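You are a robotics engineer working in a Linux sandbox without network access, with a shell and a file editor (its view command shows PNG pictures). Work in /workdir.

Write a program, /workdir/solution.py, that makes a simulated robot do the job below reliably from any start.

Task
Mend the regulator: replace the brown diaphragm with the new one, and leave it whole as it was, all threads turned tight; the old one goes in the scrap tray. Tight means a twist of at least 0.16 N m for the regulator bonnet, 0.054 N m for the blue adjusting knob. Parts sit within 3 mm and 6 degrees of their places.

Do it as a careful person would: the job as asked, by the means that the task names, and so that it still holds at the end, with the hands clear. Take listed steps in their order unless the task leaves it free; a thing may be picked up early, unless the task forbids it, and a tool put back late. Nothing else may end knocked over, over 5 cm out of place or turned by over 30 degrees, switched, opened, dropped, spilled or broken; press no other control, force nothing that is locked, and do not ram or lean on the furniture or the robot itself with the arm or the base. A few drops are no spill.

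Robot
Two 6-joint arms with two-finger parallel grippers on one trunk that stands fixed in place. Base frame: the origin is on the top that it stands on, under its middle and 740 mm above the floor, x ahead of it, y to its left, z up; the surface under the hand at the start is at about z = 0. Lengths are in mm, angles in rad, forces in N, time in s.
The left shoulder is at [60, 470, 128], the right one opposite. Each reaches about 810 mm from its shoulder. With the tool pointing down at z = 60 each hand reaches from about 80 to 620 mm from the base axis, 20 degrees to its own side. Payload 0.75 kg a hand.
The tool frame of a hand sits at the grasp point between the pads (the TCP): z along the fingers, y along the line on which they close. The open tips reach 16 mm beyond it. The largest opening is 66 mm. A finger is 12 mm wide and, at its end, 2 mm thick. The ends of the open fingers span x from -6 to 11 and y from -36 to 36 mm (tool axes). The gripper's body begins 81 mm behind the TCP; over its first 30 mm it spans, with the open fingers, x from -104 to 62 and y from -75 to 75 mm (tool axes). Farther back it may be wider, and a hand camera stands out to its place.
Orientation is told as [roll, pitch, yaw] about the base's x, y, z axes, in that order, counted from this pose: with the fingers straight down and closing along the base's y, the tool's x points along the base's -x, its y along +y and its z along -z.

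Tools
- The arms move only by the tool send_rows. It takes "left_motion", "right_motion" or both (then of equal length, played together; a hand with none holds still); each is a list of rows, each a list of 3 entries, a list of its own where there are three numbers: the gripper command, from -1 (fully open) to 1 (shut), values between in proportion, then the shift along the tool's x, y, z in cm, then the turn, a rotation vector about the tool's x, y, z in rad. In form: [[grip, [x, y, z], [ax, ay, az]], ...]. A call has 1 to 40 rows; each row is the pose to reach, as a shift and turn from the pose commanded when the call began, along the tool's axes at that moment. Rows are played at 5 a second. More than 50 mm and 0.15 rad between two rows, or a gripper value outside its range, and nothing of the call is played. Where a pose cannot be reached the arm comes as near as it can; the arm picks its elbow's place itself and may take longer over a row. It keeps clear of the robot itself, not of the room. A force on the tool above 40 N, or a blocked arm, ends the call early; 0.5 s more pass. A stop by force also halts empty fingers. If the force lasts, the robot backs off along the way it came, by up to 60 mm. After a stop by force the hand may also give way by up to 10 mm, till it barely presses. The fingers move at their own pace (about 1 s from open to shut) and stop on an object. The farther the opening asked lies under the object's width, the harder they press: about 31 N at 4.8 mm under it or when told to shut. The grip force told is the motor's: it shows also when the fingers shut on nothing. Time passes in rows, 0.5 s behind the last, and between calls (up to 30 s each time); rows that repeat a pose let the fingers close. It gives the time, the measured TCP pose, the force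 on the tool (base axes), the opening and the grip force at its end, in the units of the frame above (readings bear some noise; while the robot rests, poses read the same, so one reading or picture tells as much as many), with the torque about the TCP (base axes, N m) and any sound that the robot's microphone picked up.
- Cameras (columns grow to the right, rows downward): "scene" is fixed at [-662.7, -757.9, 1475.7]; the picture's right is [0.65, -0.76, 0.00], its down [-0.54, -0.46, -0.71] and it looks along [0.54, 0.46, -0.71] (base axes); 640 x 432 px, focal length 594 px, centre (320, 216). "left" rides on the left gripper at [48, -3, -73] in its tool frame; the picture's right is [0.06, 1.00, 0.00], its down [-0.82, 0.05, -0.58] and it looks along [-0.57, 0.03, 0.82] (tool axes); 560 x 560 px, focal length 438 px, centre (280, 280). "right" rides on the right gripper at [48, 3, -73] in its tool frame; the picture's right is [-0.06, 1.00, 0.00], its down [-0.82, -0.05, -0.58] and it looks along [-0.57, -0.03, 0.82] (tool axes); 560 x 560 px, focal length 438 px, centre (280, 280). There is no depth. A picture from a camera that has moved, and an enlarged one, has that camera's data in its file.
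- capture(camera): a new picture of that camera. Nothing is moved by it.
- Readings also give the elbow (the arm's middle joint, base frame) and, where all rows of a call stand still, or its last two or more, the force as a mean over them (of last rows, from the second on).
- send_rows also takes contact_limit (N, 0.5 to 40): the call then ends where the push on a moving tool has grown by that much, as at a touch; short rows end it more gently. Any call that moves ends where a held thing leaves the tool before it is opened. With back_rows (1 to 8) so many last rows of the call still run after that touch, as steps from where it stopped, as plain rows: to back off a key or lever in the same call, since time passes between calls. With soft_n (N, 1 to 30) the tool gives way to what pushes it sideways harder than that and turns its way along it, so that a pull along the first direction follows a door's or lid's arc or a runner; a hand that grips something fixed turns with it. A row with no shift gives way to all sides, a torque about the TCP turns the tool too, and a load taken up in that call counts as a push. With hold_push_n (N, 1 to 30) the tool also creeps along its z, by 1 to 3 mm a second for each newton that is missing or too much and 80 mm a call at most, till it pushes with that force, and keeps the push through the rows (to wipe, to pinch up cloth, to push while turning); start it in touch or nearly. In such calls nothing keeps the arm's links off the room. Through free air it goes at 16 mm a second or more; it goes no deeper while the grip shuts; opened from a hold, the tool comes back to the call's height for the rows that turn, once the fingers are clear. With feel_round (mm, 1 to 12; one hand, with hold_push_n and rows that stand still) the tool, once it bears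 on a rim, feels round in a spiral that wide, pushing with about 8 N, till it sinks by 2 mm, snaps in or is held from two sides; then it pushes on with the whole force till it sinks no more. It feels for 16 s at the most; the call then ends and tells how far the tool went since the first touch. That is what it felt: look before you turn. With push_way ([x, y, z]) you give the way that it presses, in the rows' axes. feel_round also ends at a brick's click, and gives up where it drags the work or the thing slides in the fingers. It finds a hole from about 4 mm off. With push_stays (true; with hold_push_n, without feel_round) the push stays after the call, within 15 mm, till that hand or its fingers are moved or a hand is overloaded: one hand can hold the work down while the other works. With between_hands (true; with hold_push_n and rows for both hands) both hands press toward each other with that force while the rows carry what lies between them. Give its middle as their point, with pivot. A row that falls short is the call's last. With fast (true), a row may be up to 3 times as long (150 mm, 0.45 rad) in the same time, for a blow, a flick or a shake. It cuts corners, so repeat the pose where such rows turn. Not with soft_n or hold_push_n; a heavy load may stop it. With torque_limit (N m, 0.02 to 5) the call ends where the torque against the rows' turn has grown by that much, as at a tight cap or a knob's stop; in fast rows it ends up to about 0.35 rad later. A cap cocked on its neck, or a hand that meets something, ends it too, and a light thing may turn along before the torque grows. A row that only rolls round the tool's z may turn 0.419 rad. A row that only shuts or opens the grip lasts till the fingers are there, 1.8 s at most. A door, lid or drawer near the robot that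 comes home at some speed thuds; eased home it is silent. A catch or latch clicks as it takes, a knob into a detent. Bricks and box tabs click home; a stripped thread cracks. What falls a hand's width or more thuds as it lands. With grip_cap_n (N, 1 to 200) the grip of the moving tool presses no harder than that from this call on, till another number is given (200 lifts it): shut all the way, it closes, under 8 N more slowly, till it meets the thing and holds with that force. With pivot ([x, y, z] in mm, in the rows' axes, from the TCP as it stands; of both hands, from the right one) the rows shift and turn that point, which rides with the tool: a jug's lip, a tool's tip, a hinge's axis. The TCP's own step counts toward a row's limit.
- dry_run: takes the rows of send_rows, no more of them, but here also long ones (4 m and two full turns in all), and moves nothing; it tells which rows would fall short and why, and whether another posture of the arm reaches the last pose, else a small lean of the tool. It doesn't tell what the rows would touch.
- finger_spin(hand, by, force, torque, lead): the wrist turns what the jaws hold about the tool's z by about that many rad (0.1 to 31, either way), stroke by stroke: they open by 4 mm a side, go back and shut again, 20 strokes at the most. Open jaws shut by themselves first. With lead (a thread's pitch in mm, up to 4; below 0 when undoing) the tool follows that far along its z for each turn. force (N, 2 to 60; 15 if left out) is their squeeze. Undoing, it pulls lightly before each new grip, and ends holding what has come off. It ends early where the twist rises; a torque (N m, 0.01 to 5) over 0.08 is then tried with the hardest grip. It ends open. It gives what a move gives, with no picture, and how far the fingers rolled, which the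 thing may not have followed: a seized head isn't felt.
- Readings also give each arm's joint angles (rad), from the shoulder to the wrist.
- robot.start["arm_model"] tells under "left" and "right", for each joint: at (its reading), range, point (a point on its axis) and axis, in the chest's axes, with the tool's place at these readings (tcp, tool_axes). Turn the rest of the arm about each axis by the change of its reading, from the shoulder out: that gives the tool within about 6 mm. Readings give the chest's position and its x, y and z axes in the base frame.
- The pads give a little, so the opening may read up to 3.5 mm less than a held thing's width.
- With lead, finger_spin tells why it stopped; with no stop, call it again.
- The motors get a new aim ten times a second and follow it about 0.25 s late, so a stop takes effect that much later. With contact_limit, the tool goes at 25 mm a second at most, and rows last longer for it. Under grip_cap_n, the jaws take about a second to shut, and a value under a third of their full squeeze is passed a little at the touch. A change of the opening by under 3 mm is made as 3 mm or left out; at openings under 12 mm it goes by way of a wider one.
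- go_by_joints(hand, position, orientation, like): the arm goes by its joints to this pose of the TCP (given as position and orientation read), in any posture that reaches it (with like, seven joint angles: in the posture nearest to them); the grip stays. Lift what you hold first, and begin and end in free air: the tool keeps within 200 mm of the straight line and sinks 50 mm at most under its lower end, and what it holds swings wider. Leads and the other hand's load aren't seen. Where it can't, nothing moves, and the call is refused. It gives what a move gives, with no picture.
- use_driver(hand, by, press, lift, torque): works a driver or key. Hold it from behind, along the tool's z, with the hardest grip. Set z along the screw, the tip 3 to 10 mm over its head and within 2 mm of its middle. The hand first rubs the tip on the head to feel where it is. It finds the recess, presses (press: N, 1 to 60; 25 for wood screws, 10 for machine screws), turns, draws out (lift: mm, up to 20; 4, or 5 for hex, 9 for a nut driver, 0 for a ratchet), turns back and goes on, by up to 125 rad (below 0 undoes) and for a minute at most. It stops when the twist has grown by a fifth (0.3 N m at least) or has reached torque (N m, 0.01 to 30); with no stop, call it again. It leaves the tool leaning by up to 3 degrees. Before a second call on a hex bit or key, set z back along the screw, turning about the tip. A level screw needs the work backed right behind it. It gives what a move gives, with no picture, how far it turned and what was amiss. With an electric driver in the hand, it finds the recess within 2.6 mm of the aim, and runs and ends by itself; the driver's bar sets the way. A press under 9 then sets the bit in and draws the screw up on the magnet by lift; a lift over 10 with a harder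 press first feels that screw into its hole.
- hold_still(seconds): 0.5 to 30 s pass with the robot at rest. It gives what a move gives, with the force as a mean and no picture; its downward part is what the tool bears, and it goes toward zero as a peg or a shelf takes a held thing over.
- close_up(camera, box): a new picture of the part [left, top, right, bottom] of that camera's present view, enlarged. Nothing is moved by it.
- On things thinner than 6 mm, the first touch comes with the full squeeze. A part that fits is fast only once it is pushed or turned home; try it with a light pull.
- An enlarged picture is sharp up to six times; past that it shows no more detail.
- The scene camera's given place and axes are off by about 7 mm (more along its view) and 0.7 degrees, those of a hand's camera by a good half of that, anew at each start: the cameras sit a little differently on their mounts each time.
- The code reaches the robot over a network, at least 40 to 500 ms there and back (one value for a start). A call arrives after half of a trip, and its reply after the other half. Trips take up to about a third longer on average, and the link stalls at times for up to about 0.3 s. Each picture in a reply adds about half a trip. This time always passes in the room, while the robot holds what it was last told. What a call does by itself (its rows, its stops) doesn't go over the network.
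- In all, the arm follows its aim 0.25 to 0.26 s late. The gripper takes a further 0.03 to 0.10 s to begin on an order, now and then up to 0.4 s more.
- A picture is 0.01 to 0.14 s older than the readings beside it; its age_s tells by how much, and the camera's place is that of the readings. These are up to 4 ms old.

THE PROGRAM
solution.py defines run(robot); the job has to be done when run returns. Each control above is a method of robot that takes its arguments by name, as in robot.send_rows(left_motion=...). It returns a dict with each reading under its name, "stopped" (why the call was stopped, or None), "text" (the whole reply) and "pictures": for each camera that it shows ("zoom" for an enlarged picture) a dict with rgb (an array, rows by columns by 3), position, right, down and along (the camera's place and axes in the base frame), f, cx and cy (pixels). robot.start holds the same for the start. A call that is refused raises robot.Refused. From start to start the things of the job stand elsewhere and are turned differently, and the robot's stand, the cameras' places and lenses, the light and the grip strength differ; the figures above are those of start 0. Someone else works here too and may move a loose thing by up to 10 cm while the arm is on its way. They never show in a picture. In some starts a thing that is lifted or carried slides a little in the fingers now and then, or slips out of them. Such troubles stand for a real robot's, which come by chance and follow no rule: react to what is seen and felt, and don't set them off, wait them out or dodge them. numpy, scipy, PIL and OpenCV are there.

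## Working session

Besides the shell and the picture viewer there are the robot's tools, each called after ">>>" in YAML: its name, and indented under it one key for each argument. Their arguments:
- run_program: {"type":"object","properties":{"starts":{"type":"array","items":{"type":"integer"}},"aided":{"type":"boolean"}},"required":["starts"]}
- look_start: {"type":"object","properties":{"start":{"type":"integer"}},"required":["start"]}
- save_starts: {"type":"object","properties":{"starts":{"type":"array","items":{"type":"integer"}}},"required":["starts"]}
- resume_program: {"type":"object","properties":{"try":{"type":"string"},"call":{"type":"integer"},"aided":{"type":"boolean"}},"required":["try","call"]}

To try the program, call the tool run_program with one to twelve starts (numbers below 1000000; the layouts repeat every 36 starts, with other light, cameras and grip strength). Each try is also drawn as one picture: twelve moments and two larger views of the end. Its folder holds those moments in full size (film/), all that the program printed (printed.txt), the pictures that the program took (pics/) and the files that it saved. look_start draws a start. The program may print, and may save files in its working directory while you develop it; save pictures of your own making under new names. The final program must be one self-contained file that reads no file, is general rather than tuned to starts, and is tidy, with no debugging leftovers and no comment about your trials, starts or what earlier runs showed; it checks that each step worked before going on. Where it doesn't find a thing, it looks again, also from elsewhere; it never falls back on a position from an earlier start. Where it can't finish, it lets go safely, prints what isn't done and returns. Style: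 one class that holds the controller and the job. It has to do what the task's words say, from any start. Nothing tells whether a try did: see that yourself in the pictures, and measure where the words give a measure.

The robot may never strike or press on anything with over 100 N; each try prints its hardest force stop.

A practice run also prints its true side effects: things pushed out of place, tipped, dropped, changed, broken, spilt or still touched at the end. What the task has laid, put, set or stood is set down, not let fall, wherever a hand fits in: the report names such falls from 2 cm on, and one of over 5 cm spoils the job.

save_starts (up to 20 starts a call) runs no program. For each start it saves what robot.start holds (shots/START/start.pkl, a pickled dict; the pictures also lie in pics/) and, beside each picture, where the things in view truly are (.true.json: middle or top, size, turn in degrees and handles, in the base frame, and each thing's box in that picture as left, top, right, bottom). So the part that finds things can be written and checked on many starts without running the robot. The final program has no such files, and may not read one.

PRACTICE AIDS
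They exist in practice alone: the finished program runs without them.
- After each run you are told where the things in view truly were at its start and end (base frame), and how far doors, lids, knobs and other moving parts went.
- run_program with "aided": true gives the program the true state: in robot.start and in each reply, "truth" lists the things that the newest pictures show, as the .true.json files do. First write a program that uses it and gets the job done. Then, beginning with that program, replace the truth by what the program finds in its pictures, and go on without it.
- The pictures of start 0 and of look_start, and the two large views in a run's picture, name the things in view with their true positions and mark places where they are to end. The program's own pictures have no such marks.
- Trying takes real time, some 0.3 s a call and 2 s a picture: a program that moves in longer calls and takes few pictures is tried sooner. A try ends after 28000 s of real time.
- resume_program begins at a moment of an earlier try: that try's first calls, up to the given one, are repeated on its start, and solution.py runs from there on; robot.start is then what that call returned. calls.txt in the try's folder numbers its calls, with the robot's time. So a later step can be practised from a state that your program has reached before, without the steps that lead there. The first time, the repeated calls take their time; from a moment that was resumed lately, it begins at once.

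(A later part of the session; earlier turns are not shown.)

View /workdir/v/a.jpg

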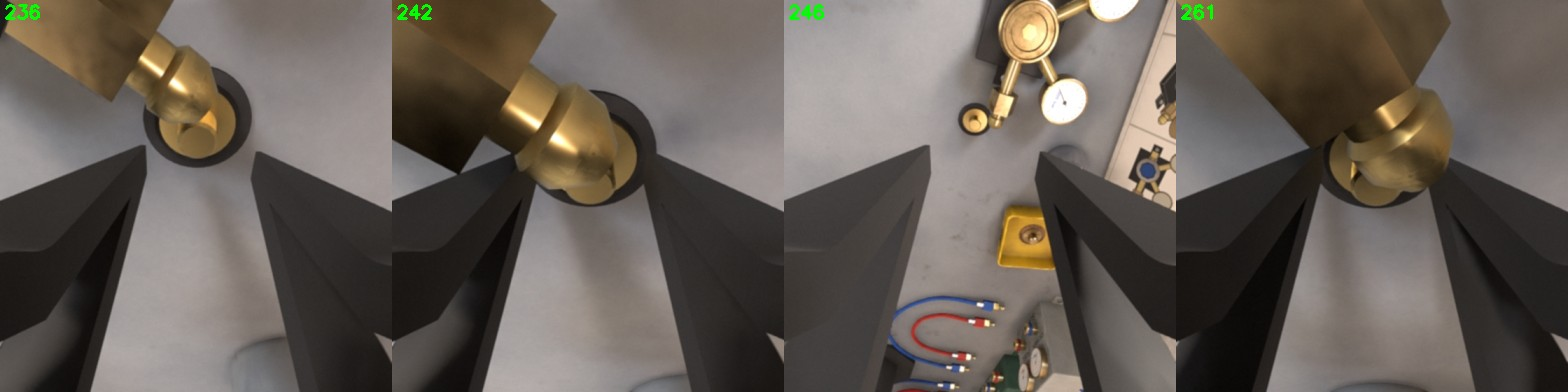

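```bash
cd /workdir && wc -l main.py && sed -n 1,420p main.py
```

```text
1286 main.py
"""Replace the diaphragm of a pressure regulator, working with the left hand.

Lengths are in mm and angles in rad. Poses are 4 x 4 matrices in the base frame; a part's
own frame has its origin in the middle of its foot and z along its axis.
"""
import itertools
from contextlib import suppress
from functools import partial
from types import SimpleNamespace as Record

import cv2
import numpy as np
from numpy.linalg import inv, norm
from scipy.ndimage import distance_transform_edt, map_coordinates, maximum_filter
from scipy.optimize import least_squares
from scipy.spatial.transform import Rotation

UP = np.array([0.0, 0.0, 1.0])
DOWN = np.diag([-1.0, 1.0, -1.0])
HANGING = np.diag([-1.0, 1.0, -1.0, 1.0])


# ---------------------------------------------------------------- geometry

def unit(vectors):
    return vectors / norm(vectors, axis=-1, keepdims=True)


def turn(vector):
    return cv2.Rodrigues(np.array(vector, float))[0]


def pose(position=(0, 0, 0), rotation=np.eye(3)):
    frame = np.eye(4)
    frame[:3, :3], frame[:3, 3] = rotation, position
    return frame


def upright(position, yaw=0.0):
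    return pose(position, turn(yaw * UP))


def leaning(position, yaw, lean, way):
    """An upright frame whose foot is then swung by an angle toward a bearing."""
    return pose(position, turn([lean * np.sin(way), -lean * np.cos(way), 0]) @ turn(yaw * UP))


def raised(frame, height):
    return pose(height * UP) @ frame


def apply(frame, points):
    return np.asarray(points, float) @ frame[:3, :3].T + frame[:3, 3]


def difference(goal, frame):
    """Shift and rotation vector that lead from a frame to a goal."""
    rotation = Rotation.from_matrix(goal[:3, :3] @ frame[:3, :3].T)
    return np.r_[goal[:3, 3] - frame[:3, 3], rotation.as_rotvec()]


def bearing(vector):
    return np.arctan2(vector[1], vector[0])


def tilt(frame):
    return np.arccos(min(1.0, abs(frame[2, 2])))


def apart(first, second):
    """Level distance between two poses."""
    return norm(first[:2, 3] - second[:2, 3])


def read_pose(reply, side='left'):
    rotation = Rotation.from_euler('xyz', reply[side + '_orientation']).as_matrix()
    return pose(reply[side + '_position'], rotation @ DOWN)


def camera_pose(picture):
    axes = np.c_[picture['right'], picture['down'], picture['along']]
    return pose(picture['position'], Rotation.from_matrix(axes).as_matrix())


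# ---------------------------------------------------------------- what things look like
# An outline lists points on a thing's edges as seen from an eye: each with its tangent, the
# colour plane that is high on its left ('any' where either side may be the brighter), and by
# how much the real edge may stray.

def segment(start, end, count, plane, slack=0.0):
    points = np.linspace(start, end, count)
    tangents = np.tile(unit(points[-1] - points[0]), (count, 1))
    return points, tangents, [plane] * count, [slack] * count


def arc(radius, centre, middle, span, count, plane, sense=1, slack=0.0):
    angles = middle + span * (np.arange(count) * 2 + 1 - count) / count
    spokes = np.c_[np.cos(angles), np.sin(angles), np.zeros(count)]
    return centre + radius * spokes, sense * np.cross(UP, spokes), [plane] * count, [slack] * count


def flanks(eye, radius, low, high, count, plane, slack=0.0):
    half = np.arccos(radius / max(radius, norm(eye[:2])))
    lines = []
    for side in (-1, 1):
        foot = turn((bearing(eye) + side * half) * UP) @ [radius, 0, 0]
        lines.append(segment(*(foot + low * UP, foot + high * UP)[::side], count, plane, slack))
    return lines


def join(edges):
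    return [np.concatenate(column) for column in zip(*edges)]


def clear_of(edge, eye, discs, depth=1):
    """An edge less the points seen through level discs (x, y, z, radius), out to a depth."""
    rays, discs = edge[0] - eye, np.array(discs, float)
    along = (discs[:, 2] - eye[2]) / rays[:, 2:]
    miss = norm(eye[:2] + rays[:, None, :2] * along[..., None] - discs[:, :2], axis=2)
    covered = ((along > 0) & (along < depth) & (miss < discs[:, 3])).any(1)
    return [np.array(column)[~covered] for column in edge]


def hub_outline(eye, metal):
    """A diaphragm's plate and peg, which stay in sight when it lies in the regulator."""
    near, far = bearing(eye), bearing(-eye)
    return join([arc(17.25, 2.55 * UP, near, 1.4, 24, 'dark'),
                 arc(15.2, 2.2 * UP, near, 1.3, 24, metal),
                 clear_of(arc(15.4, 3.7 * UP, far, 1.7, 36, metal), eye, [(0, 0, 17, 7.4)]),
                 arc(7, 15.35 * UP, near, 0.7, 10, 'dark', -1, slack=0.15),
                 arc(6.35, 18 * UP, near, np.pi, 20, 'any')])


def diaphragm_outline(eye, metal, rubber):
    return join([hub_outline(eye, metal),
                 arc(22, 0 * UP, bearing(eye), 1.55, 26, rubber, slack=0.25),
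                 arc(22, 1.3 * UP, bearing(-eye), 1.55, 30, rubber)])


def spring_outline(eye):
    near = bearing(eye)
    return join([arc(12.8, 1.75 * UP, near, 1.3, 30, 'green'),
                 arc(13.2, 30.8 * UP, near, 1.2, 26, 'green', -1),
                 *flanks(eye, 12.95, 5, 28, 10, 'green', 0.25)])


def knob_outline(eye):
    near, far = bearing(eye), bearing(-eye)
    return join([arc(17.9, 100.1 * UP, far, 1.3, 40, 'blue'),
                 arc(17.9, 100.1 * UP, near, 1.5, 24, 'any'),
                 arc(19.6, 82 * UP, near, 1.1, 10, 'blue', slack=1.2),
                 *flanks(eye, 20.3, 84, 95, 5, 'blue', 0.8)])


def bonnet_outline(eye):
    return join([knob_outline(eye),
                 arc(19.45, 61.45 * UP, bearing(eye), 1.2, 24, 'any'),
                 arc(16.92, 64.45 * UP, bearing(eye), 1.2, 24, 'any'),
                 arc(29.47, 2.4 * UP, bearing(eye), 1.1, 22, 'any')])


def gauge_outline(eye, centre=np.zeros(3)):
    return join([arc(22.1, centre, 0, np.pi, 36, 'white')])


def regulator_outline(eye):
    """The gauges' faces, the base plate and its lugs, less what the body hides."""
    edges = [gauge_outline(eye, centre) for centre in GAUGES]
    for side, (start, end, count, top, bevel) in itertools.product((-1, 1), PLATE):
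        start, end = side * np.array([[*start, 0.0], [*end, 0.0]])
        out = np.cross(unit(end - start), UP)
        beyond = (eye - start) @ out
        wall = np.interp(beyond / eye[2], [0.1, 0.2], [0.4 * top, 0.7])
        shift = bevel * (unit(out * eye[2] - beyond * UP) - out)
        shift += UP * (wall + bevel if beyond > 0 else top - bevel)
        edges.append(segment(start + shift, end + shift, count, 'dark'))
    return clear_of(join(edges), eye, BODY)


def finger_corners(gap, side):
    return FINGER * [1, side, 1] + [0, side * gap / 2, 0]


def finger_outline(eye, gap):
    edges = []
    for side, (first, count) in itertools.product((-1, 1), ((0, 20), (2, 10), (3, 24))):
        start, end = finger_corners(gap, side)[first:first + 2] - TIPS
        ends = (0.9 * start + 0.1 * end, 0.1 * start + 0.9 * end)
        edges.append(segment(*ends[::side], count, 'dark'))
    return join(edges)


# The regulator: gauge faces, plate edges (from, to, points, height, bevel), and its bulk as
# level discs (x, y, z, radius).
GAUGES = np.array([[62.07, -52.05, 51.5], [62.07, 52.05, 51.5]])
PLATE = [((40, -41), (40, 41), 24, 11.7, 1.5), ((36, 45), (16, 45), 8, 11.7, 1.5),
         ((-16, 45), (-36, 45), 8, 11.7, 1.5), ((12, 50), (12, 64), 6, 3.2, 0),
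         ((-12, 64), (-12, 50), 6, 3.2, 0), ((9, 66.9), (-9, 66.9), 7, 3.2, 0)]
BODY = np.array(
    [(0, 0, z, 31 if z < 80 else 22.5) for z in range(15, 153, 8)]
    + [(0, y, z, 15 if y < -60 else 9) for y in range(-106, 52, 7) for z in (33, 40, 47)]
    + [(*gauge[:2] * share, 40, 7) for gauge in GAUGES for share in np.arange(0.35, 0.75, 0.06)]
    + [(*gauge[:2], z, 26) for gauge in GAUGES for z in (32, 40, 48)], float)

# What the hand must keep clear of, as upright cylinders (x, y, radius, top): the opened
# regulator in its own frame, and the robot's camera mast.
BULK = [(0, 0, 32, 62), (0, 0, 56, 12), (0, 45, 12, 50), (0, -45, 12, 50), (0, -66, 16, 55),
        (0, -86, 16, 55), (0, -104, 10, 50), *((*gauge[:2], 26, 53) for gauge in GAUGES)]
MAST = [(0, 0, 48, 45), (0, 0, 28, 900)]

# The loose parts. pinch: where the pads take hold; width: the jaws' gap there; seat: height of
# the foot in the regulator; proud: how much higher it may seem to sit; play: how well it has to
# be centred; drop: where it is let go; core: the outline that shows when it is in the regulator.
RIM = 62
DIAPHRAGM = dict(radius=22, height=18, pinch=13, width=14, opening=34, squeeze=200, seat=57,
                 proud=1.5, play=0.5, drop=59.5)
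NEW = Record(name='new diaphragm', **DIAPHRAGM, core=partial(hub_outline, metal='brass'),
             outline=partial(diaphragm_outline, metal='brass', rubber='black'))
OLD = Record(name='brown diaphragm', **DIAPHRAGM, core=partial(hub_outline, metal='pale'),
             outline=partial(diaphragm_outline, metal='pale', rubber='brown'))
SPRING = Record(name='spring', radius=13, height=46, pinch=14, width=26, opening=46, squeeze=18,
                seat=61, proud=3, play=0.7, drop=61, core=spring_outline, outline=spring_outline)
BONNET = Record(name='bonnet', radius=30, height=100, pinch=43, width=39, opening=60, squeeze=200,
                seat=56, proud=3, play=0.6, drop=56, core=bonnet_outline, outline=bonnet_outline)
TRAY = Record(name='scrap tray', radius=70, height=30, floor=4)

# The threads, and the height of the bonnet's foot when it is tight. pinch is a height over the
# table; brake is the twist that ends a stroke, twist the reading to turn up to, and least the
# reading that still proves the thread tight.
PITCH, CLOSED = 1.5, 52
KNOB_THREAD = Record(name='knob', pinch=137, turns=2, brake=0.06, twist=0.2, least=0.14)
BONNET_THREAD = Record(name='bonnet', pinch=97, turns=3.4, brake=0.12, twist=0.28, least=0.23)

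# The hand, in the tool frame: a finger's corners, the tips, the middle of the pads, points on
# the outside of a shut finger and on the camera and body, and the camera's free line of sight.
FINGER = np.array([[13.5, 11.4, -10], [8.4, -0.4, 16], [6, 0, 16], [-2.1, -0.1, 16],
                   [-22.4, 5.6, -40]])
TIPS = np.array([0.0, 0.0, 16.0])
PADS = np.array([0.0, 0.0, 10.0])
FINGER_HULL = np.array([(-4, 2, 16), (9, 2, 16), (-12, 12, -10), (14, 12, -10), (-22, 22, -35),
                        (20, 22, -35), (-35, 0, -58), (-35, 30, -58), (25, 30, -58)])
HULL = np.array([(x, y, -58) for x in (45, 75) for y in (-23, 0, 23)]
                + [(x, y, -81) for x in (-104, -60, -20, 20, 62) for y in (-75, -35, 0, 35, 75)])
GAZE = unit(np.array([-0.37, 0.0, 0.93]))

# The arm: its moving joints, how far friction holds each behind its command, how far a step
# scatters, the room kept to the ends of the ranges, and what is added to that for a grasp.
JOINTS = [0, 1, 3, 4, 5, 6]
FRICTION = np.array([2.2, 11, 9, 3.8, 5, 2.5]) / 1000
SCATTER = np.array([1.4, 1.8, 1.8, 2.0, 2.4, 2.0]) / 1000
MARGIN = np.array([0.01, 0.1, 0.3, 0.1, 0.06, 0.1])
SPARE = np.array([0.02, 0.05, 0.12, 0.05, 0.03, 0.1])
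WAIST_RANGE = (-1.1, 1.328)  # farther round, the arm meets its own stand
WRIST, REACH = -200 * UP, 606
LEANS = np.arange(0, 0.8, 0.07)
UPRIGHT = 0.09  # the most that a part may lean in the fingers when it is fitted

# How far (mm) edges are sought in the successive rounds of fitting a part.
CLOSING_IN = [4, 2.5, 1.5, 0.8, 0.6]

# Survey stations (x, y, yaw) that between them show all the table the left hand can reach.
SAFE_HEIGHT = 300
STATIONS = [(210, 400, -1.57), (160, 280, -1.57), (200, 90, -1.57), (280, 0, -1.57),
            (170, 260, -2.7), (190, 270, 0), (190, 60, 0), (300, 170, 0), (230, 380, 0.8)]
MAP_CORNER, MAP_CELL, MAP_SIZE = np.array([-150.0, -350.0, 0.0]), 2.0, (400, 450)


class RegulatorRepair:
    """Drives the left arm by sight and carries out the repair."""

    def __init__(self, robot):
        start = robot.start
        self.robot = robot
        self.model = start['arm_model']['left']
        self.chest = pose(start['chest position'], np.transpose(start['chest axes']))
        self.shoulder = apply(self.chest, self.model['point'][1])
        self.limits = np.array([WAIST_RANGE, *np.array(self.model['range'])[JOINTS[1:]]]).T
        self.offsets = np.zeros(6)
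        self.sag, self.drag = np.array([0, -0.006, 0, 0, 0, 0]), FRICTION
        self.aim = read_pose(start)
        self.grip = -1.0
        self.mount = self.read_mount = inv(self.aim) @ camera_pose(start['pictures']['left'])
        self.gain = np.ones(3, np.float32)
        self.table = np.zeros(MAP_SIZE[::-1])
        self.clutter = self.table < 0
        self.view = self.regulator = self.closed_height = self.open_height = None
        self.places, self.blocked, self.bumps = {}, [], 0
        self.held = self.in_hand = self.grasped = None
        self.note(start)

    # ------------------------------------------------------------ kinematics

    def chain(self, joints):
        """The tool's pose at these joint angles, and its Jacobian."""
        frame, axes, points = self.chest, [], []
        for angle, index in zip(joints, JOINTS):
            axis, point = unit(np.array(self.model['axis'][index])), self.model['point'][index]
            axes.append(frame[:3, :3] @ axis)
            points.append(apply(frame, point))
            rotation = turn(axis * (angle - self.model['at'][index]))
            frame = frame @ pose(point - rotation @ point, rotation)
        u, _, v = np.linalg.svd(np.transpose(self.model['tool_axes']))
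        tool = frame @ pose(self.model['tcp'], u @ v)
        return tool, np.c_[np.cross(axes, tool[:3, 3] - points), axes].T

    def solve(self, goal, joints):
        """The joint angles, near these, that put the tool at the goal."""
        for _ in range(40):
            tool, jacobian = self.chain(joints)
            step = np.linalg.lstsq(jacobian, difference(goal, tool), rcond=None)[0]
            joints = joints + step / max(1.0, abs(step).max() / 0.3)
            if abs(step).max() < 1e-5:
                break
        return joints

    def posture(self, goal, margin=MARGIN):
        """True joint angles for a goal, or None where it is not comfortably in reach."""
        wrist = apply(goal, WRIST) - self.shoulder
        low, high = self.limits + self.offsets + [margin, -margin]
        waist = -bearing(wrist)
        if norm(wrist) > REACH or waist > high[0] + 0.02:
            return None
        roll = (waist + bearing(-goal[:3, 0]) + np.pi) % (2 * np.pi) - np.pi
        joints = self.solve(goal, np.array([waist, 0.0, 1.5, 0.0, 1.5, roll]))
        inside = (joints > low).all() and (joints < high).all()
        return joints if inside and norm(difference(goal, self.chain(joints)[0])) < 0.1 else None

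    @property
    def tool(self):
        return self.chain(self.joints + self.offsets)[0]

    def attitudes(self, point, yaw):
        """Tool poses at a point: straight down, then leaning more and more, outward or inward."""
        ways = bearing(point - self.shoulder) - np.array([0, 0.8, 1.6])
        return (leaning(point, yaw, lean, way) @ HANGING for lean in LEANS for way in ways)

    def stance(self, point, yaw):
        """The most upright pose in which the tool reaches a point, or None."""
        tools = self.attitudes(np.array(point, float), yaw)
        return next((tool for tool in tools if self.posture(tool) is not None), None)

    def admits(self, goal):
        """Whether the robot itself finds the way to a goal free of its own body."""
        path = np.linspace(self.joints, self.posture(goal) - self.offsets, 7)[1:]
        return 'fall short' not in self.robot.dry_run(left_motion=self.rows(self.steps(path)))['text']

    # ------------------------------------------------------------ motion

    def note(self, reply):
        self.reply = reply
        self.joints = self.solve(read_pose(reply), np.take(reply['left_joint angles'], JOINTS))

    def steps(self, commands):
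        """The shifts and turns that lead from the commanded pose to these joint angles."""
        return np.array([difference(inv(self.aim) @ self.chain(command)[0], np.eye(4))
                         for command in commands])

    def rows(self, steps):
        return [[self.grip, (step[:3] / 10).tolist(), step[3:].tolist()] for step in steps]

    def play(self, steps, **options):
        """Send steps to the arm; True if all were played."""
        self.note(self.robot.send_rows(left_motion=self.rows(steps), **options))
        self.aim = self.aim @ pose(steps[-1][:3], turn(steps[-1][3:]))
        if self.reply['stopped'] or 'as far as' in self.reply['text']:
            self.aim = read_pose(self.reply)
            self.bumps += 'force on the tool' in self.reply['text']
            return False
        return True

    def follow(self, path, moving, learning):
        """Lead the joints along a path, each command ahead by the lag that its joint will have."""
        origin = self.joints
        way = np.sign(np.diff(path, axis=0, prepend=[origin])) * moving
        commands = np.clip(path + self.sag + way * self.drag, *self.limits)
        for first in range(0, len(commands), 24):
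            if not self.play(self.steps(commands[first:first + 24])):
                if not self.reply['stopped']:
                    back = self.steps([origin])
                    self.play(back / max(1, norm(back[0, :3]) / 30, norm(back[0, 3:]) / 0.12))
                return False
        short = learning * np.clip(path[-1] - self.joints, -0.007, 0.007)
        self.sag = np.clip(self.sag + 0.7 * short, -0.018, 0.018)
        self.drag = np.clip(self.drag + 0.3 * short * way[-1], 0.4 * FRICTION, 1.8 * FRICTION)
        return True

    def move(self, goal, pace=25.0):
        """Take the tool to a goal on a straight line, easing in and out."""
        start, here = self.joints + self.offsets, self.tool[:3, 3]
        end = None if goal is None else self.posture(goal)
        if end is None:
            return False
        change = end - start
        swing = abs(change[[0, 3, 5]]).sum() + abs(change[1] + change[2] + change[4])
        count = int(1.6 * max(norm(goal[:3, 3] - here) / pace, swing / 0.1)) + 2
        path = []
        for share in (1 - np.cos(np.linspace(0, np.pi, count + 1)[1:])) / 2:
            joints = start + share * change
            waypoint = pose(here + share * (goal[:3, 3] - here), self.chain(joints)[0][:3, :3])
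            path.append(self.solve(waypoint, joints) - self.offsets)
        return self.follow(np.array(path), abs(change) > 0.001, 0.6)

    def nudge(self, joints, moving, learning=0.0, pace=0.012):
        count = int(abs(joints - self.joints).max() / pace) + 1
        return self.follow(np.linspace(self.joints, joints, count + 1)[1:], moving, learning)

    def relax(self):
        """Command the arm to where it stands, so that it no longer presses."""
        self.nudge(self.joints, False)

    def settle(self, goal, across, along, point=PADS, tries=10):
        """Bring a point of the tool to where the goal has it, within these tolerances.

        Every joint that moves adds some scatter, so each step uses as few as will do.
        """
        def worst(error):
            return max(norm(error[:2]), abs(error[2]), norm(error[3:5]), abs(error[5]))

        weights = 1 / np.array([across, across, along, 0.03, 0.03, 0.08])
        stuck, distances = np.zeros(6), [0.0]
```

```bash
cd /workdir && sed -n 420,900p main.py
```

```text
        stuck, distances = np.zeros(6), [0.0]
        for remaining in range(tries, -1, -1):
            tool, jacobian = self.chain(self.joints + self.offsets)
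            jacobian[:3] += np.cross(jacobian[3:].T, tool[:3, :3] @ point).T
            jacobian *= weights[:, None]
            error = difference(goal @ pose(point), tool @ pose(point)) * weights
            if worst(error) < 1:
                return True
            distances.append(norm(error[:3] / weights[:3]))
            if not remaining or distances[-1] > 25 or min(distances[-3:]) > 3:
                return False
            options = []
            for chosen in list(itertools.product((False, True), repeat=6))[1:]:
                chosen, change = np.array(chosen), np.zeros(6)
                change[chosen] = np.linalg.lstsq(jacobian[:, chosen], error, rcond=None)[0]
                left = jacobian @ change - error
                scatter = (jacobian ** 2).sum(0) @ (SCATTER ** 2 * chosen + (0.05 * change) ** 2)
                if worst(left) < 0.85:
                    options.append((2 * left @ left + scatter + 0.05 * chosen.sum(), change))
            change, before = min(options, key=lambda option: option[0])[1], self.joints
            boost = np.where(stuck * change > 0, 0.6 * stuck * SCATTER, 0)
            if not self.nudge(before + change + boost, change != 0, 0.3):
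                return False
            idle = (self.joints - before) * np.sign(change) < 0.4 * abs(change)
            stuck = idle * (np.sign(change) + stuck * (stuck * change > 0))

    def swing(self, rise, joints, point):
        """The turn of the shoulder alone that lifts a point of the tool by this much."""
        tool, jacobian = self.chain(joints)
        lever = jacobian[:3, 1] + np.cross(jacobian[3:, 1], tool[:3, :3] @ point)
        return np.eye(6)[1] * rise / lever[2]

    def creep(self, height, point):
        """Lower a point of the tool by the shoulder alone; False if something bears it up."""
        start, stalls = self.joints, 0
        for _ in range(10):
            before = apply(self.tool, point)[2]
            if before < height + 0.4:
                return True
            depth = min(3.0, before - height + 0.3)
            change = self.swing(-depth - 1.5 * stalls, self.joints + self.offsets, point)
            moved = self.nudge(np.where(change, self.joints + change, start), change != 0, pace=0.005)
            stalls = stalls + 1 if before - apply(self.tool, point)[2] < 0.25 * depth else 0
            if not moved or stalls > 2:
                break
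        return False

    def roll(self, angle, pace=0.4, advance=0.0, **options):
        """Roll the tool about its axis, clockwise from above, and advance along it."""
        shares = np.linspace(0, 1, int(np.ceil(abs(angle) / pace)) + 1)[1:]
        return self.play(np.outer(shares, [0, 0, advance, 0, 0, angle]), **options)

    def open(self, width):
        self.grip = max(-1.0, 1 - width / 33)
        self.held = self.in_hand = None
        self.play(np.zeros((1, 6)))

    def shut(self, squeeze):
        self.grip = 1.0
        self.play(np.zeros((2, 6)), grip_cap_n=squeeze)

    def gripping(self, width):
        return abs(self.reply['left_finger_gap'] - width) < 4

    def clear_right_hand(self):
        """Send the right hand to its own side if it stands over the left hand's table."""
        for _ in range(3):
            tool = read_pose(self.reply, 'right')
            if tool[1, 3] < -350:
                return
            aside = [min(tool[0, 3], 280), -self.shoulder[1], max(tool[2, 3], SAFE_HEIGHT - 20)]
            path = apply(inv(tool), np.linspace(tool[:3, 3], aside, 25)[1:])
            rows = [[-1, (point / 10).tolist(), [0, 0, 0]] for point in path]
            self.note(self.robot.send_rows(right_motion=rows))

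    # ------------------------------------------------------------ keeping clear

    def obstacles(self, ignore=()):
        """The known things on the table as upright cylinders (x, y, radius, top)."""
        found = [(*apply(self.regulator, [x, y, 0])[:2], *size) for x, y, *size in BULK]
        for part in (NEW, OLD, SPRING, BONNET, TRAY):
            if part.name in self.places and part not in (*ignore, self.held):
                x, y, z = self.places[part.name][:3, 3]
                found.append((x, y, part.radius, z + part.height))
        return np.array(found)

    @staticmethod
    def hull(gap):
        """Points on the outside of the hand, in the tool frame."""
        finger = FINGER_HULL + [0, gap / 2, 0]
        return np.r_[HULL, finger, finger * [1, -1, 1]]

    def crowding(self, tool, gap, things):
        """A cost for the hand opening here: near known things or the robot, or over clutter."""
        points = apply(tool, self.hull(gap))
        things = np.r_[things, MAST, [(*self.shoulder[:2], 90, 400)]]
        beside = norm(points[:, None, :2] - things[:, :2], axis=2) - things[:, 2]
        room = np.maximum(beside, points[:, 2:] - things[:, 3]).min()
        body = points[:len(HULL)]
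        cells = ((body[:, :2] - MAP_CORNER[:2]) / MAP_CELL).T[::-1]
        over = map_coordinates(self.clutter, cells, order=0) * np.where(body[:, 2] < 60, 3, 0.5)
        return max(0, 4.5 - min(room, body[:, 2].min() - 10) / 5) ** 3 + over.sum()

    def travel(self, goal):
        """Go up, across and down to a goal, no higher than it takes to clear what is between."""
        end = self.posture(goal)
        if end is None:
            return False
        here, hull = self.tool, self.hull(self.reply['left_finger_gap'])
        if self.held:
            foot = arc(self.held.radius, np.zeros(3), 0, np.pi, 8, None)[0]
            hull = np.r_[hull, apply(self.in_hand, foot)]
        things = self.obstacles()
        height = 0.0
        for position, joints in zip(np.linspace(here[:3, 3], goal[:3, 3], 30),
                                    np.linspace(self.joints + self.offsets, end, 30)):
            points = apply(pose(position * [1, 1, 0], self.chain(joints)[0][:3, :3]), hull)
            beside = norm(points[:, None, :2] - things[:, :2], axis=2) - things[:, 2]
            floor = np.where(beside < 20, things[:, 3], 15).max(1)
            height = max(height, (floor + 10 + 30 * self.bumps - points[:, 2]).max())
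        pace = 18.0 if self.held else 28.0
        for corner in (here, goal):
            if corner[2, 3] < height - 3:
                over = raised(corner, height - corner[2, 3])
                if self.posture(over) is None:
                    over = self.stance(over[:3, 3], bearing(-corner[:3, 0]))
                if not self.move(over, pace):
                    return False
        return self.move(goal, pace)

    # ------------------------------------------------------------ pictures

    def look(self):
        picture = self.robot.capture(camera='left')['pictures']['left']
        joints = self.solve(camera_pose(picture) @ inv(self.read_mount), self.joints)
        self.view = Record(rgb=picture['rgb'], joints=joints, gap=self.reply['left_finger_gap'],
                           focal=picture['f'], centre=np.array([picture['cx'], picture['cy']]) - 0.5)
        return self.develop(self.view)

    def develop(self, view):
        """Give a view its camera pose and its colour planes, blank where the fingers are."""
        view.tool = self.chain(view.joints + self.offsets)[0]
        view.camera = view.tool @ self.mount
        image = view.rgb.astype(np.float32) / self.gain
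        red, green, blue = np.moveaxis(image, 2, 0) / (cv2.blur(image.mean(2), (41, 41)) + 30)
        warmth, rust = red - blue, 3 * red - 4.65 * green + 1.65 * blue
        view.planes = dict(
            any=0.4 * (red + green + blue), dark=-0.6 * (red + green), white=blue, blue=-warmth, green=2 * green - red - blue,
            black=-0.6 * (red + green) - 1.5 * warmth, brown=rust, pale=-rust,
            brass=2 * np.minimum(warmth, 0.3) + 0.3 * red,
            yellow=(green - blue) / (red + green + blue + 0.1))
        fingers = np.zeros(red.shape, np.uint8)
        for side in (-1, 1):
            edge = self.project(view, apply(view.tool, finger_corners(view.gap, side)))
            edge[[0, 4]] = edge[[1, 3]] + 3000 * unit(edge[[0, 4]] - edge[[1, 3]])
            cv2.fillPoly(fingers, [np.int32(edge)], 1)
        view.free = 1 - cv2.dilate(fingers, np.ones((9, 9), np.uint8))
        return view

    @staticmethod
    def project(view, points):
        local = apply(inv(view.camera), points)
        return local[..., :2] / local[..., 2:] * view.focal + view.centre

    @staticmethod
    def flatten(view, image, corner, cell, size):
        """An image resampled on a level grid that begins at a corner; zero outside the picture."""
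        lens = np.array([[view.focal, 0, view.centre[0]], [0, view.focal, view.centre[1]], [0, 0, 1]])
        grid = np.array([[cell, 0, corner[0]], [0, cell, corner[1]], [0, 0, corner[2]], [0, 0, 1]])
        return cv2.warpPerspective(image, lens @ inv(view.camera)[:3] @ grid, size,
                                   flags=cv2.INTER_LINEAR | cv2.WARP_INVERSE_MAP)

    def scan(self, view, outline, centre, half):
        """The place near a centre where an upright outline matches best, and how well (0 to 1)."""
        eye = view.camera[:3, 3] - centre
        edges = outline(eye)
        points, tangents, planes, _ = (column[edges[2] != 'any'] for column in edges)
        inward = 2.2 * unit(np.cross(eye - points, tangents))
        corner, size = centre - [half, half, 0], (int(2 * half / 1.5) + 1,) * 2
        score = 0
        for point, shift, plane in zip(points[::2] + corner, inward[::2], planes[::2]):
            inner, outer = (self.flatten(view, view.planes[plane], point + side * shift, 1.5, size)
                            for side in (1, -1))
            free = self.flatten(view, view.free, point, 1.5, size)
            score = score + np.clip((inner - outer) / 0.2, -0.5, 1) * free
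        row, column = np.unravel_index(score.argmax(), score.shape)
        return corner + 1.5 * np.array([column, row, 0]), score.max() / len(points[::2])

    def candidates(self, view, outline, centre, reach):
        """Likely places of an outline within reach of a centre, the likeliest first."""
        tiles = np.arange(-round(reach / 100 - 0.01), round(reach / 100 - 0.01) + 1) * 100.0
        found = []
        for x, y in itertools.product(tiles, tiles):
            local = apply(inv(view.camera), centre + [x, y, 0])
            if norm(local[:2]) < local[2] + 60 and local[2] > 60:
                found.append(self.scan(view, outline, centre + [x, y, 0], min(reach, 50)))
        return [place for place, score in sorted(found, key=lambda hit: -hit[1]) if score > 0.35]

    def edges(self, view, frame, outline, reach):
        """Seek each edge point across its edge: whether found, where, and the edge's normal."""
        points, tangents, planes, _ = outline
        pixels = self.project(view, apply(frame, points))
        along = unit(self.project(view, apply(frame, points + 0.1 * tangents)) - pixels)
        normals = np.c_[-along[:, 1], along[:, 0]]
        offsets = np.arange(-reach - 1, reach + 1.01, 0.5)
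        profiles = np.zeros((len(points), len(offsets)))
        for plane, slide in itertools.product(set(planes), (-1, 0, 1)):
            own = planes == plane
            at = (pixels + slide * along)[own, None] + normals[own, None] * offsets[:, None]
            profiles[own] += map_coordinates(view.planes[plane], np.moveaxis(at, 2, 0)[::-1],
                                             order=1, mode='nearest') / 3
        slopes = profiles[:, :-4] - profiles[:, 4:]
        slopes[planes == 'any'] = abs(slopes[planes == 'any'])
        best = np.clip(slopes.argmax(1), 1, slopes.shape[1] - 2)
        before, peak, after = (slopes[np.arange(len(best)), best + step] for step in (-1, 0, 1))
        fraction = np.clip((before - after) / (2 * (before - 2 * peak + after) - 1e-9), -1, 1)
        found = (peak > 0.06) & (peak >= before) & (peak >= after)
        return found, pixels + normals * (offsets[best + 2] + fraction / 2)[:, None], normals

    def fit(self, view, shape, guess, spread, reaches, pivot=np.eye(4), masked=True):
        """Refine a pose until the outline lies on the picture's edges.

        spread tells how far the guess may be off, along and about its own axes through the
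        pivot. The result holds the pose and the number and share of points that met an edge.
        """
        frame, prior = guess, 1 / np.square(spread)
        for reach in reaches:
            eye = apply(inv(frame), view.camera[:3, 3])
            outline, scale = shape(eye), view.focal / norm(eye)
            pixels = self.project(view, apply(frame, outline[0]))
            seen = ((pixels > 3) & (pixels < np.array(view.free.shape[::-1]) - 4)).all(1)
            if masked:
                seen[seen] = view.free[tuple(pixels[seen].astype(int).T[::-1])]
            if seen.sum() < 15:
                return Record(pose=guess, hits=0, share=0.0)
            outline = [column[seen] for column in outline]
            points, slack = outline[0], outline[3] * scale
            found, targets, normals = self.edges(
                view, frame, outline, max(2, round(reach * scale + slack.max())))
            for _ in range(4):
                relative = inv(view.camera) @ frame
                local = apply(relative, points)
                misses = ((self.project(view, apply(frame, points)) - targets) * normals).sum(1)
                slopes = np.c_[normals, -(normals * local[:, :2]).sum(1) / local[:, 2]]
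                slopes = slopes * view.focal / local[:, 2:] @ relative[:3, :3]
                jacobian = np.c_[slopes, np.cross(points - pivot[:3, 3], slopes)]
                weights = found / (max(0.4, reach * scale / 6) ** 2 + slack ** 2 + misses ** 2) / 4
                strayed = difference(inv(guess @ pivot) @ frame @ pivot, np.eye(4))
                step = -np.linalg.solve(jacobian.T @ (jacobian * weights[:, None]) + np.diag(prior),
                                        jacobian.T @ (weights * misses) + prior * strayed)
                frame = frame @ pivot @ pose(step[:3], turn(step[3:])) @ inv(pivot)
        good = found & (abs(misses) < max(1.0, 0.4 * scale) + 1.5 * slack)
        return Record(pose=frame, hits=good.sum(), share=good.mean())

    def chart(self, view):
        """Add this view's votes to the table's map: above 0 is bare, below 0 is cluttered."""
        shade = cv2.GaussianBlur(view.planes['dark'], (0, 0), 1.2)
        slope = np.hypot(cv2.Sobel(shade, -1, 1, 0), cv2.Sobel(shade, -1, 0, 1)) / 8
        busy = (slope > 0.035) | (abs(view.planes['blue']) > 0.25) | (view.planes['green'] > 0.2)
        marks = np.where(cv2.dilate(np.uint8(busy), np.ones((5, 5), np.uint8)), -1, 1)
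        marks = np.float32(marks * cv2.erode(view.free, np.ones((15, 15), np.uint8)))
        flat = self.flatten(view, marks, MAP_CORNER, MAP_CELL, MAP_SIZE)
        local = apply(inv(view.camera), self.cells())
        update = (abs(flat) > 0.9) & (local[..., 2] > 0.8 * norm(local, axis=2) - 20)
        update &= norm(local, axis=2) < 1.5 * view.camera[2, 3]
        self.table[update] += np.where(flat[update] > 0, 1, -1.6)
        self.clutter = maximum_filter(self.table < 0, 15)

    @staticmethod
    def cells():
        columns, rows = np.meshgrid(*map(np.arange, MAP_SIZE))
        return MAP_CORNER + MAP_CELL * np.stack([columns, rows, 0 * rows], 2)

    def vantage(self, target, distance, yaw):
        """A tool pose from which the camera sees a target, clear of the fingers."""
        for tool in self.attitudes(target, yaw):
            tool[:3, 3] -= tool[:3, :3] @ (self.mount[:3, 3] + distance * GAZE)
            tool[2, 3] = max(tool[2, 3], SAFE_HEIGHT - 20)
            if self.posture(tool) is not None:
                return tool
        return None

    def survey(self, near=None):
        """Views from the survey stations, beginning with those closest to a place."""
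        stations = STATIONS if near is None else sorted(STATIONS, key=lambda station: norm(
            apply(upright([*station[:2], 0], station[2]), [90, 0, 0])[:2] - near[:2, 3]))
        for x, y, yaw in stations:
            self.ascend(SAFE_HEIGHT - 40)
            if self.move(self.stance([x, y, SAFE_HEIGHT], yaw)):
                yield self.look()

    def ascend(self, height):
        tool = self.tool
        if tool[2, 3] < height:
            self.move(self.stance([*tool[:2, 3], height], bearing(-tool[:3, 0])))

    @staticmethod
    def underfoot(view, height=0.0):
        """The point at this height that the camera's gaze falls on."""
        gaze = view.tool[:3, :3] @ GAZE
        return view.camera[:3, 3] + gaze * (height - view.camera[2, 3]) / gaze[2]

    # ------------------------------------------------------------ the regulator

    def spot_regulator(self, view):
        """The regulator's pose in a view, known by its gauges, knob and plate, or None."""
        guesses = [] if self.regulator is None else [self.regulator]
        centre, reach = self.underfoot(view, GAUGES[0, 2]), 120 if guesses else 220
        faces = self.candidates(view, gauge_outline, centre, reach)[:5]
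        knobs = self.candidates(view, knob_outline, centre, reach)[:2]
        for knob, face, gauge in itertools.product(knobs, faces, GAUGES):
            if abs(norm(face - knob) - norm(gauge[:2])) < 14:
                guesses.append(upright(face, bearing(face - knob) - bearing(gauge)) @ pose(-gauge))
        for first, second in itertools.permutations(faces, 2):
            if abs(norm(second - first) - norm(GAUGES[1] - GAUGES[0])) < 10:
                between = upright((first + second) / 2, bearing(second - first) - np.pi / 2)
                guesses.append(between @ pose(-GAUGES.mean(0)))
        fits = [self.fit(view, regulator_outline, guess, [15, 15, 15, 0.06, 0.06, 0.06],
                         [7, 5, 3, 2, 1]) for guess in guesses]
        fits = [fit for fit in fits if fit.share > 0.72 and fit.hits > 60]
        return max(fits, key=lambda fit: fit.hits).pose if fits else None

    def find_regulator(self):
        for view in itertools.chain(self.survey(), self.survey()):
            middle = np.median(view.rgb[:180].reshape(-1, 3), axis=0)
            self.gain = np.float32(middle / middle.mean())
            found = self.spot_regulator(self.develop(view))
            if found is not None:
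                self.regulator = upright([*found[:2, 3], 0], bearing(found[:3, 0]))
                return
        raise RuntimeError('the regulator was not found')

    def calibrate(self):
        """Learn the joints' offsets and the camera's mount from views round the regulator."""
        views, sights = [], []
        rolls = (0.6, 1.5, 2.3, 1.1, 0.0, -0.8, -1.6, -2.4, -1.9, -1.1, -0.4, 0.4)
        leans = itertools.cycle(((0, 0), (0.2, 0), (0, 0.2), (-0.2, 0), (0, -0.2)))
        for roll, lean in zip(rolls * 2, leans):
            target = apply(self.regulator, [25, 0, 40])
            rotation = turn([*lean, 0]) @ turn((roll + bearing(target - self.shoulder)) * UP) @ DOWN
            tool = pose(target - rotation @ (self.mount[:3, 3] + 290 * GAZE), rotation)
            if not self.move(raised(tool, max(0.0, 220 - tool[2, 3]))):
                continue
            views.append(self.look())
            found = self.spot_regulator(views[-1])
            if found is not None:
                sights.append((views[-1].joints, inv(views[-1].camera) @ found))
                self.adjust(sights, None)
            if len(sights) == len(rolls):
                break
        if len(sights) < 6:
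            raise RuntimeError('the regulator could not be seen well enough')
        self.adjust(sights, self.find_fingertips(views))
        for view in views:
            self.chart(self.develop(view))

    def find_fingertips(self, views):
        """The point between the fingertips in the camera's frame, from the views' mean picture."""
        view = self.develop(Record(**{**vars(views[0]), 'rgb': np.mean([v.rgb for v in views], 0)}))
        fit = self.fit(view, partial(finger_outline, gap=view.gap), view.tool @ pose(TIPS),
                       [5, 5, 5, 0.005, 0.005, 0.005], [9, 6, 3, 1.5, 0.7, 0.4], masked=False)
        return apply(inv(view.camera), fit.pose[:3, 3]) if fit.share > 0.7 else None

    def adjust(self, sights, fingertips):
        """Fit offsets, mount and the regulator's place to all sightings."""
        def unpack(x):
            mount = pose(self.read_mount[:3, 3] + x[6:9], turn(x[9:12]) @ self.read_mount[:3, :3])
            return x[:6], mount, upright(x[12:15], x[15])

        def misses(x):
            offsets, mount, regulator = unpack(x)
            terms = [difference(self.chain(joints + offsets)[0] @ mount @ seen, regulator)
                     / [0.5, 0.5, 0.5, 0.003, 0.003, 0.003] for joints, seen in sights]
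            if fingertips is not None:
                terms.append((apply(mount, fingertips) - TIPS) / 0.3)
            expected = np.repeat([0.012, 0.05, 4, 0.006], 3)
            return np.r_[np.concatenate(terms), x[:12] / expected, x[14]]

        best = np.r_[self.offsets, difference(self.mount, self.read_mount),
                     self.regulator[:3, 3], bearing(self.regulator[:3, 0])]
        scale = np.r_[np.repeat([0.01, 0.01, 1, 0.01, 1], 3), 0.01]
        for loss in ('soft_l1', 'cauchy'):
            best = least_squares(misses, best, x_scale=scale, loss=loss, f_scale=2, max_nfev=20).x
        self.offsets, self.mount, self.regulator = unpack(best)

    def site(self, view):
        """The regulator's pose as this close view shows it, free of the arm's own small errors."""
        fit = self.fit(view, regulator_outline, self.regulator, [1.5, 1.5, 1, 0.002, 0.002, 0.006],
                       [3, 1.5, 0.8, 0.6])
        return fit.pose if fit.hits > 20 and fit.share > 0.6 else self.regulator

    def mounted(self, place):
        return apart(place, self.regulator) < 20 and place[2, 3] > 40

    def seated(self, part, place):
        """Whether a pose, taken from the last view, is the part's own in the regulator."""
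        place = inv(self.site(self.view)) @ place
        level = -2.5 < place[2, 3] - part.seat < part.proud and tilt(place) < 0.06
        return level and norm(place[:2, 3]) < 2

    def binned(self, place):
        return apart(place, self.places[TRAY.name]) < 40 and place[2, 3] < 20

    # ------------------------------------------------------------ finding parts

    def detect(self, view, part, near, reach):
        """A part's pose in a view, within reach of a place, or None."""
        if part is TRAY:
            return self.detect_tray(view, near[:3, 3], reach)
        if self.mounted(near):
            seat = raised(self.site(view), part.seat)
            fit = self.fit(view, part.core, seat, [1, 1, 1, 0.05, 0.05, 0.001], CLOSING_IN[1:])
            if fit.share > 0.55 and fit.hits > 35:
                level = upright([*fit.pose[:2, 3], seat[2, 3]])
                return level if self.seated(part, fit.pose) else fit.pose
        guesses = itertools.chain([near] * (reach < 100), (
            pose(place) for centre in (near[:3, 3], near[:3, 3] * [1, 1, 0])
            for place in self.candidates(view, part.outline, centre, reach)[:3]))
        for guess in guesses:
            fit = self.fit(view, part.core if self.mounted(guess) else part.outline, guess,
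                           [4, 4, 2.5, 0.08, 0.08, 0.001], CLOSING_IN)
            if fit.share > 0.55 and fit.hits > 35:
                return fit.pose
        return None

    def detect_tray(self, view, centre, reach):
        """The middle of a tray-sized patch of yellow near a centre, or None."""
        corner = np.array([centre[0] - reach - 60, centre[1] - reach - 60, TRAY.height / 2])
        flat = self.flatten(view, self.yellow(view), corner, 2.0, (int(reach + 60),) * 2)
        disc = np.float32(np.hypot(*np.mgrid[-30:31, -30:31]) < 30)
        score = cv2.filter2D(flat, -1, disc / disc.sum(), borderType=cv2.BORDER_CONSTANT)
        if score.max() < 0.35:
            return None
        row, column = np.unravel_index(score.argmax(), score.shape)
        return pose([corner[0] + 2 * column, corner[1] + 2 * row, 0])

    def yellow(self, view):
        """A view's pixels: 1 if yellow, -1 if not, 0 behind the fingers or the held part."""
        marks = np.float32(np.where(view.planes['yellow'] > 0.15, 1, -1) * view.free)
        if self.held:
            rims = [arc(self.held.radius + 2, z * UP, 0, np.pi, 16, None)[0]
                    for z in (0, min(self.held.height, 40))]
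            pixels = self.project(view, apply(view.tool @ self.in_hand, np.concatenate(rims)))
            cv2.fillConvexPoly(marks, cv2.convexHull(np.int32(pixels)), 0)
        return marks

    def search(self, part, views=()):
        """Survey the table for a part; a second view from aside tells it from a picture of it."""
        last = self.places.pop(part.name, None)
        for view in itertools.chain(views, self.survey(last)):
            found = self.detect(view, part, pose(self.underfoot(view)), 220)
            if found is None:
                continue
            for yaw in bearing(found[:3, 3] - self.shoulder) + np.array([0.6, -0.6, 0.0]):
                tool = self.vantage(found[:3, 3], 400, yaw)
                if tool is not None and apart(tool, view.tool) > 50 and self.move(tool):
                    again = self.detect(self.look(), part, found, 40)
                    if again is not None and apart(again, found) < (35 if part is TRAY else 8):
                        self.places[part.name] = again
                        return
                    break
        raise RuntimeError(f'the {part.name} was not found')

    def relocate(self, part):
        """Look for a part that is not where it was: first round that place, then everywhere."""
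        last = self.places[part.name]
        self.ascend(SAFE_HEIGHT - 40)
        tool = self.vantage(last[:3, 3] * [1, 1, 0], 400, bearing(last[:3, 3] - self.shoulder))
        if self.move(tool):
            view = self.look()
            found = self.detect(view, part, last, 130)
            if found is not None:
                self.places[part.name] = found
                return
        self.search(part)

    def bare_spots(self, part):
        """The best bare places on the table within easy reach, each with a cost."""
        cells = self.cells()[::5, ::5].reshape(-1, 3)
        bare = distance_transform_edt(self.table > 0)[::5, ::5].ravel() * MAP_CELL
        things = self.obstacles()
```

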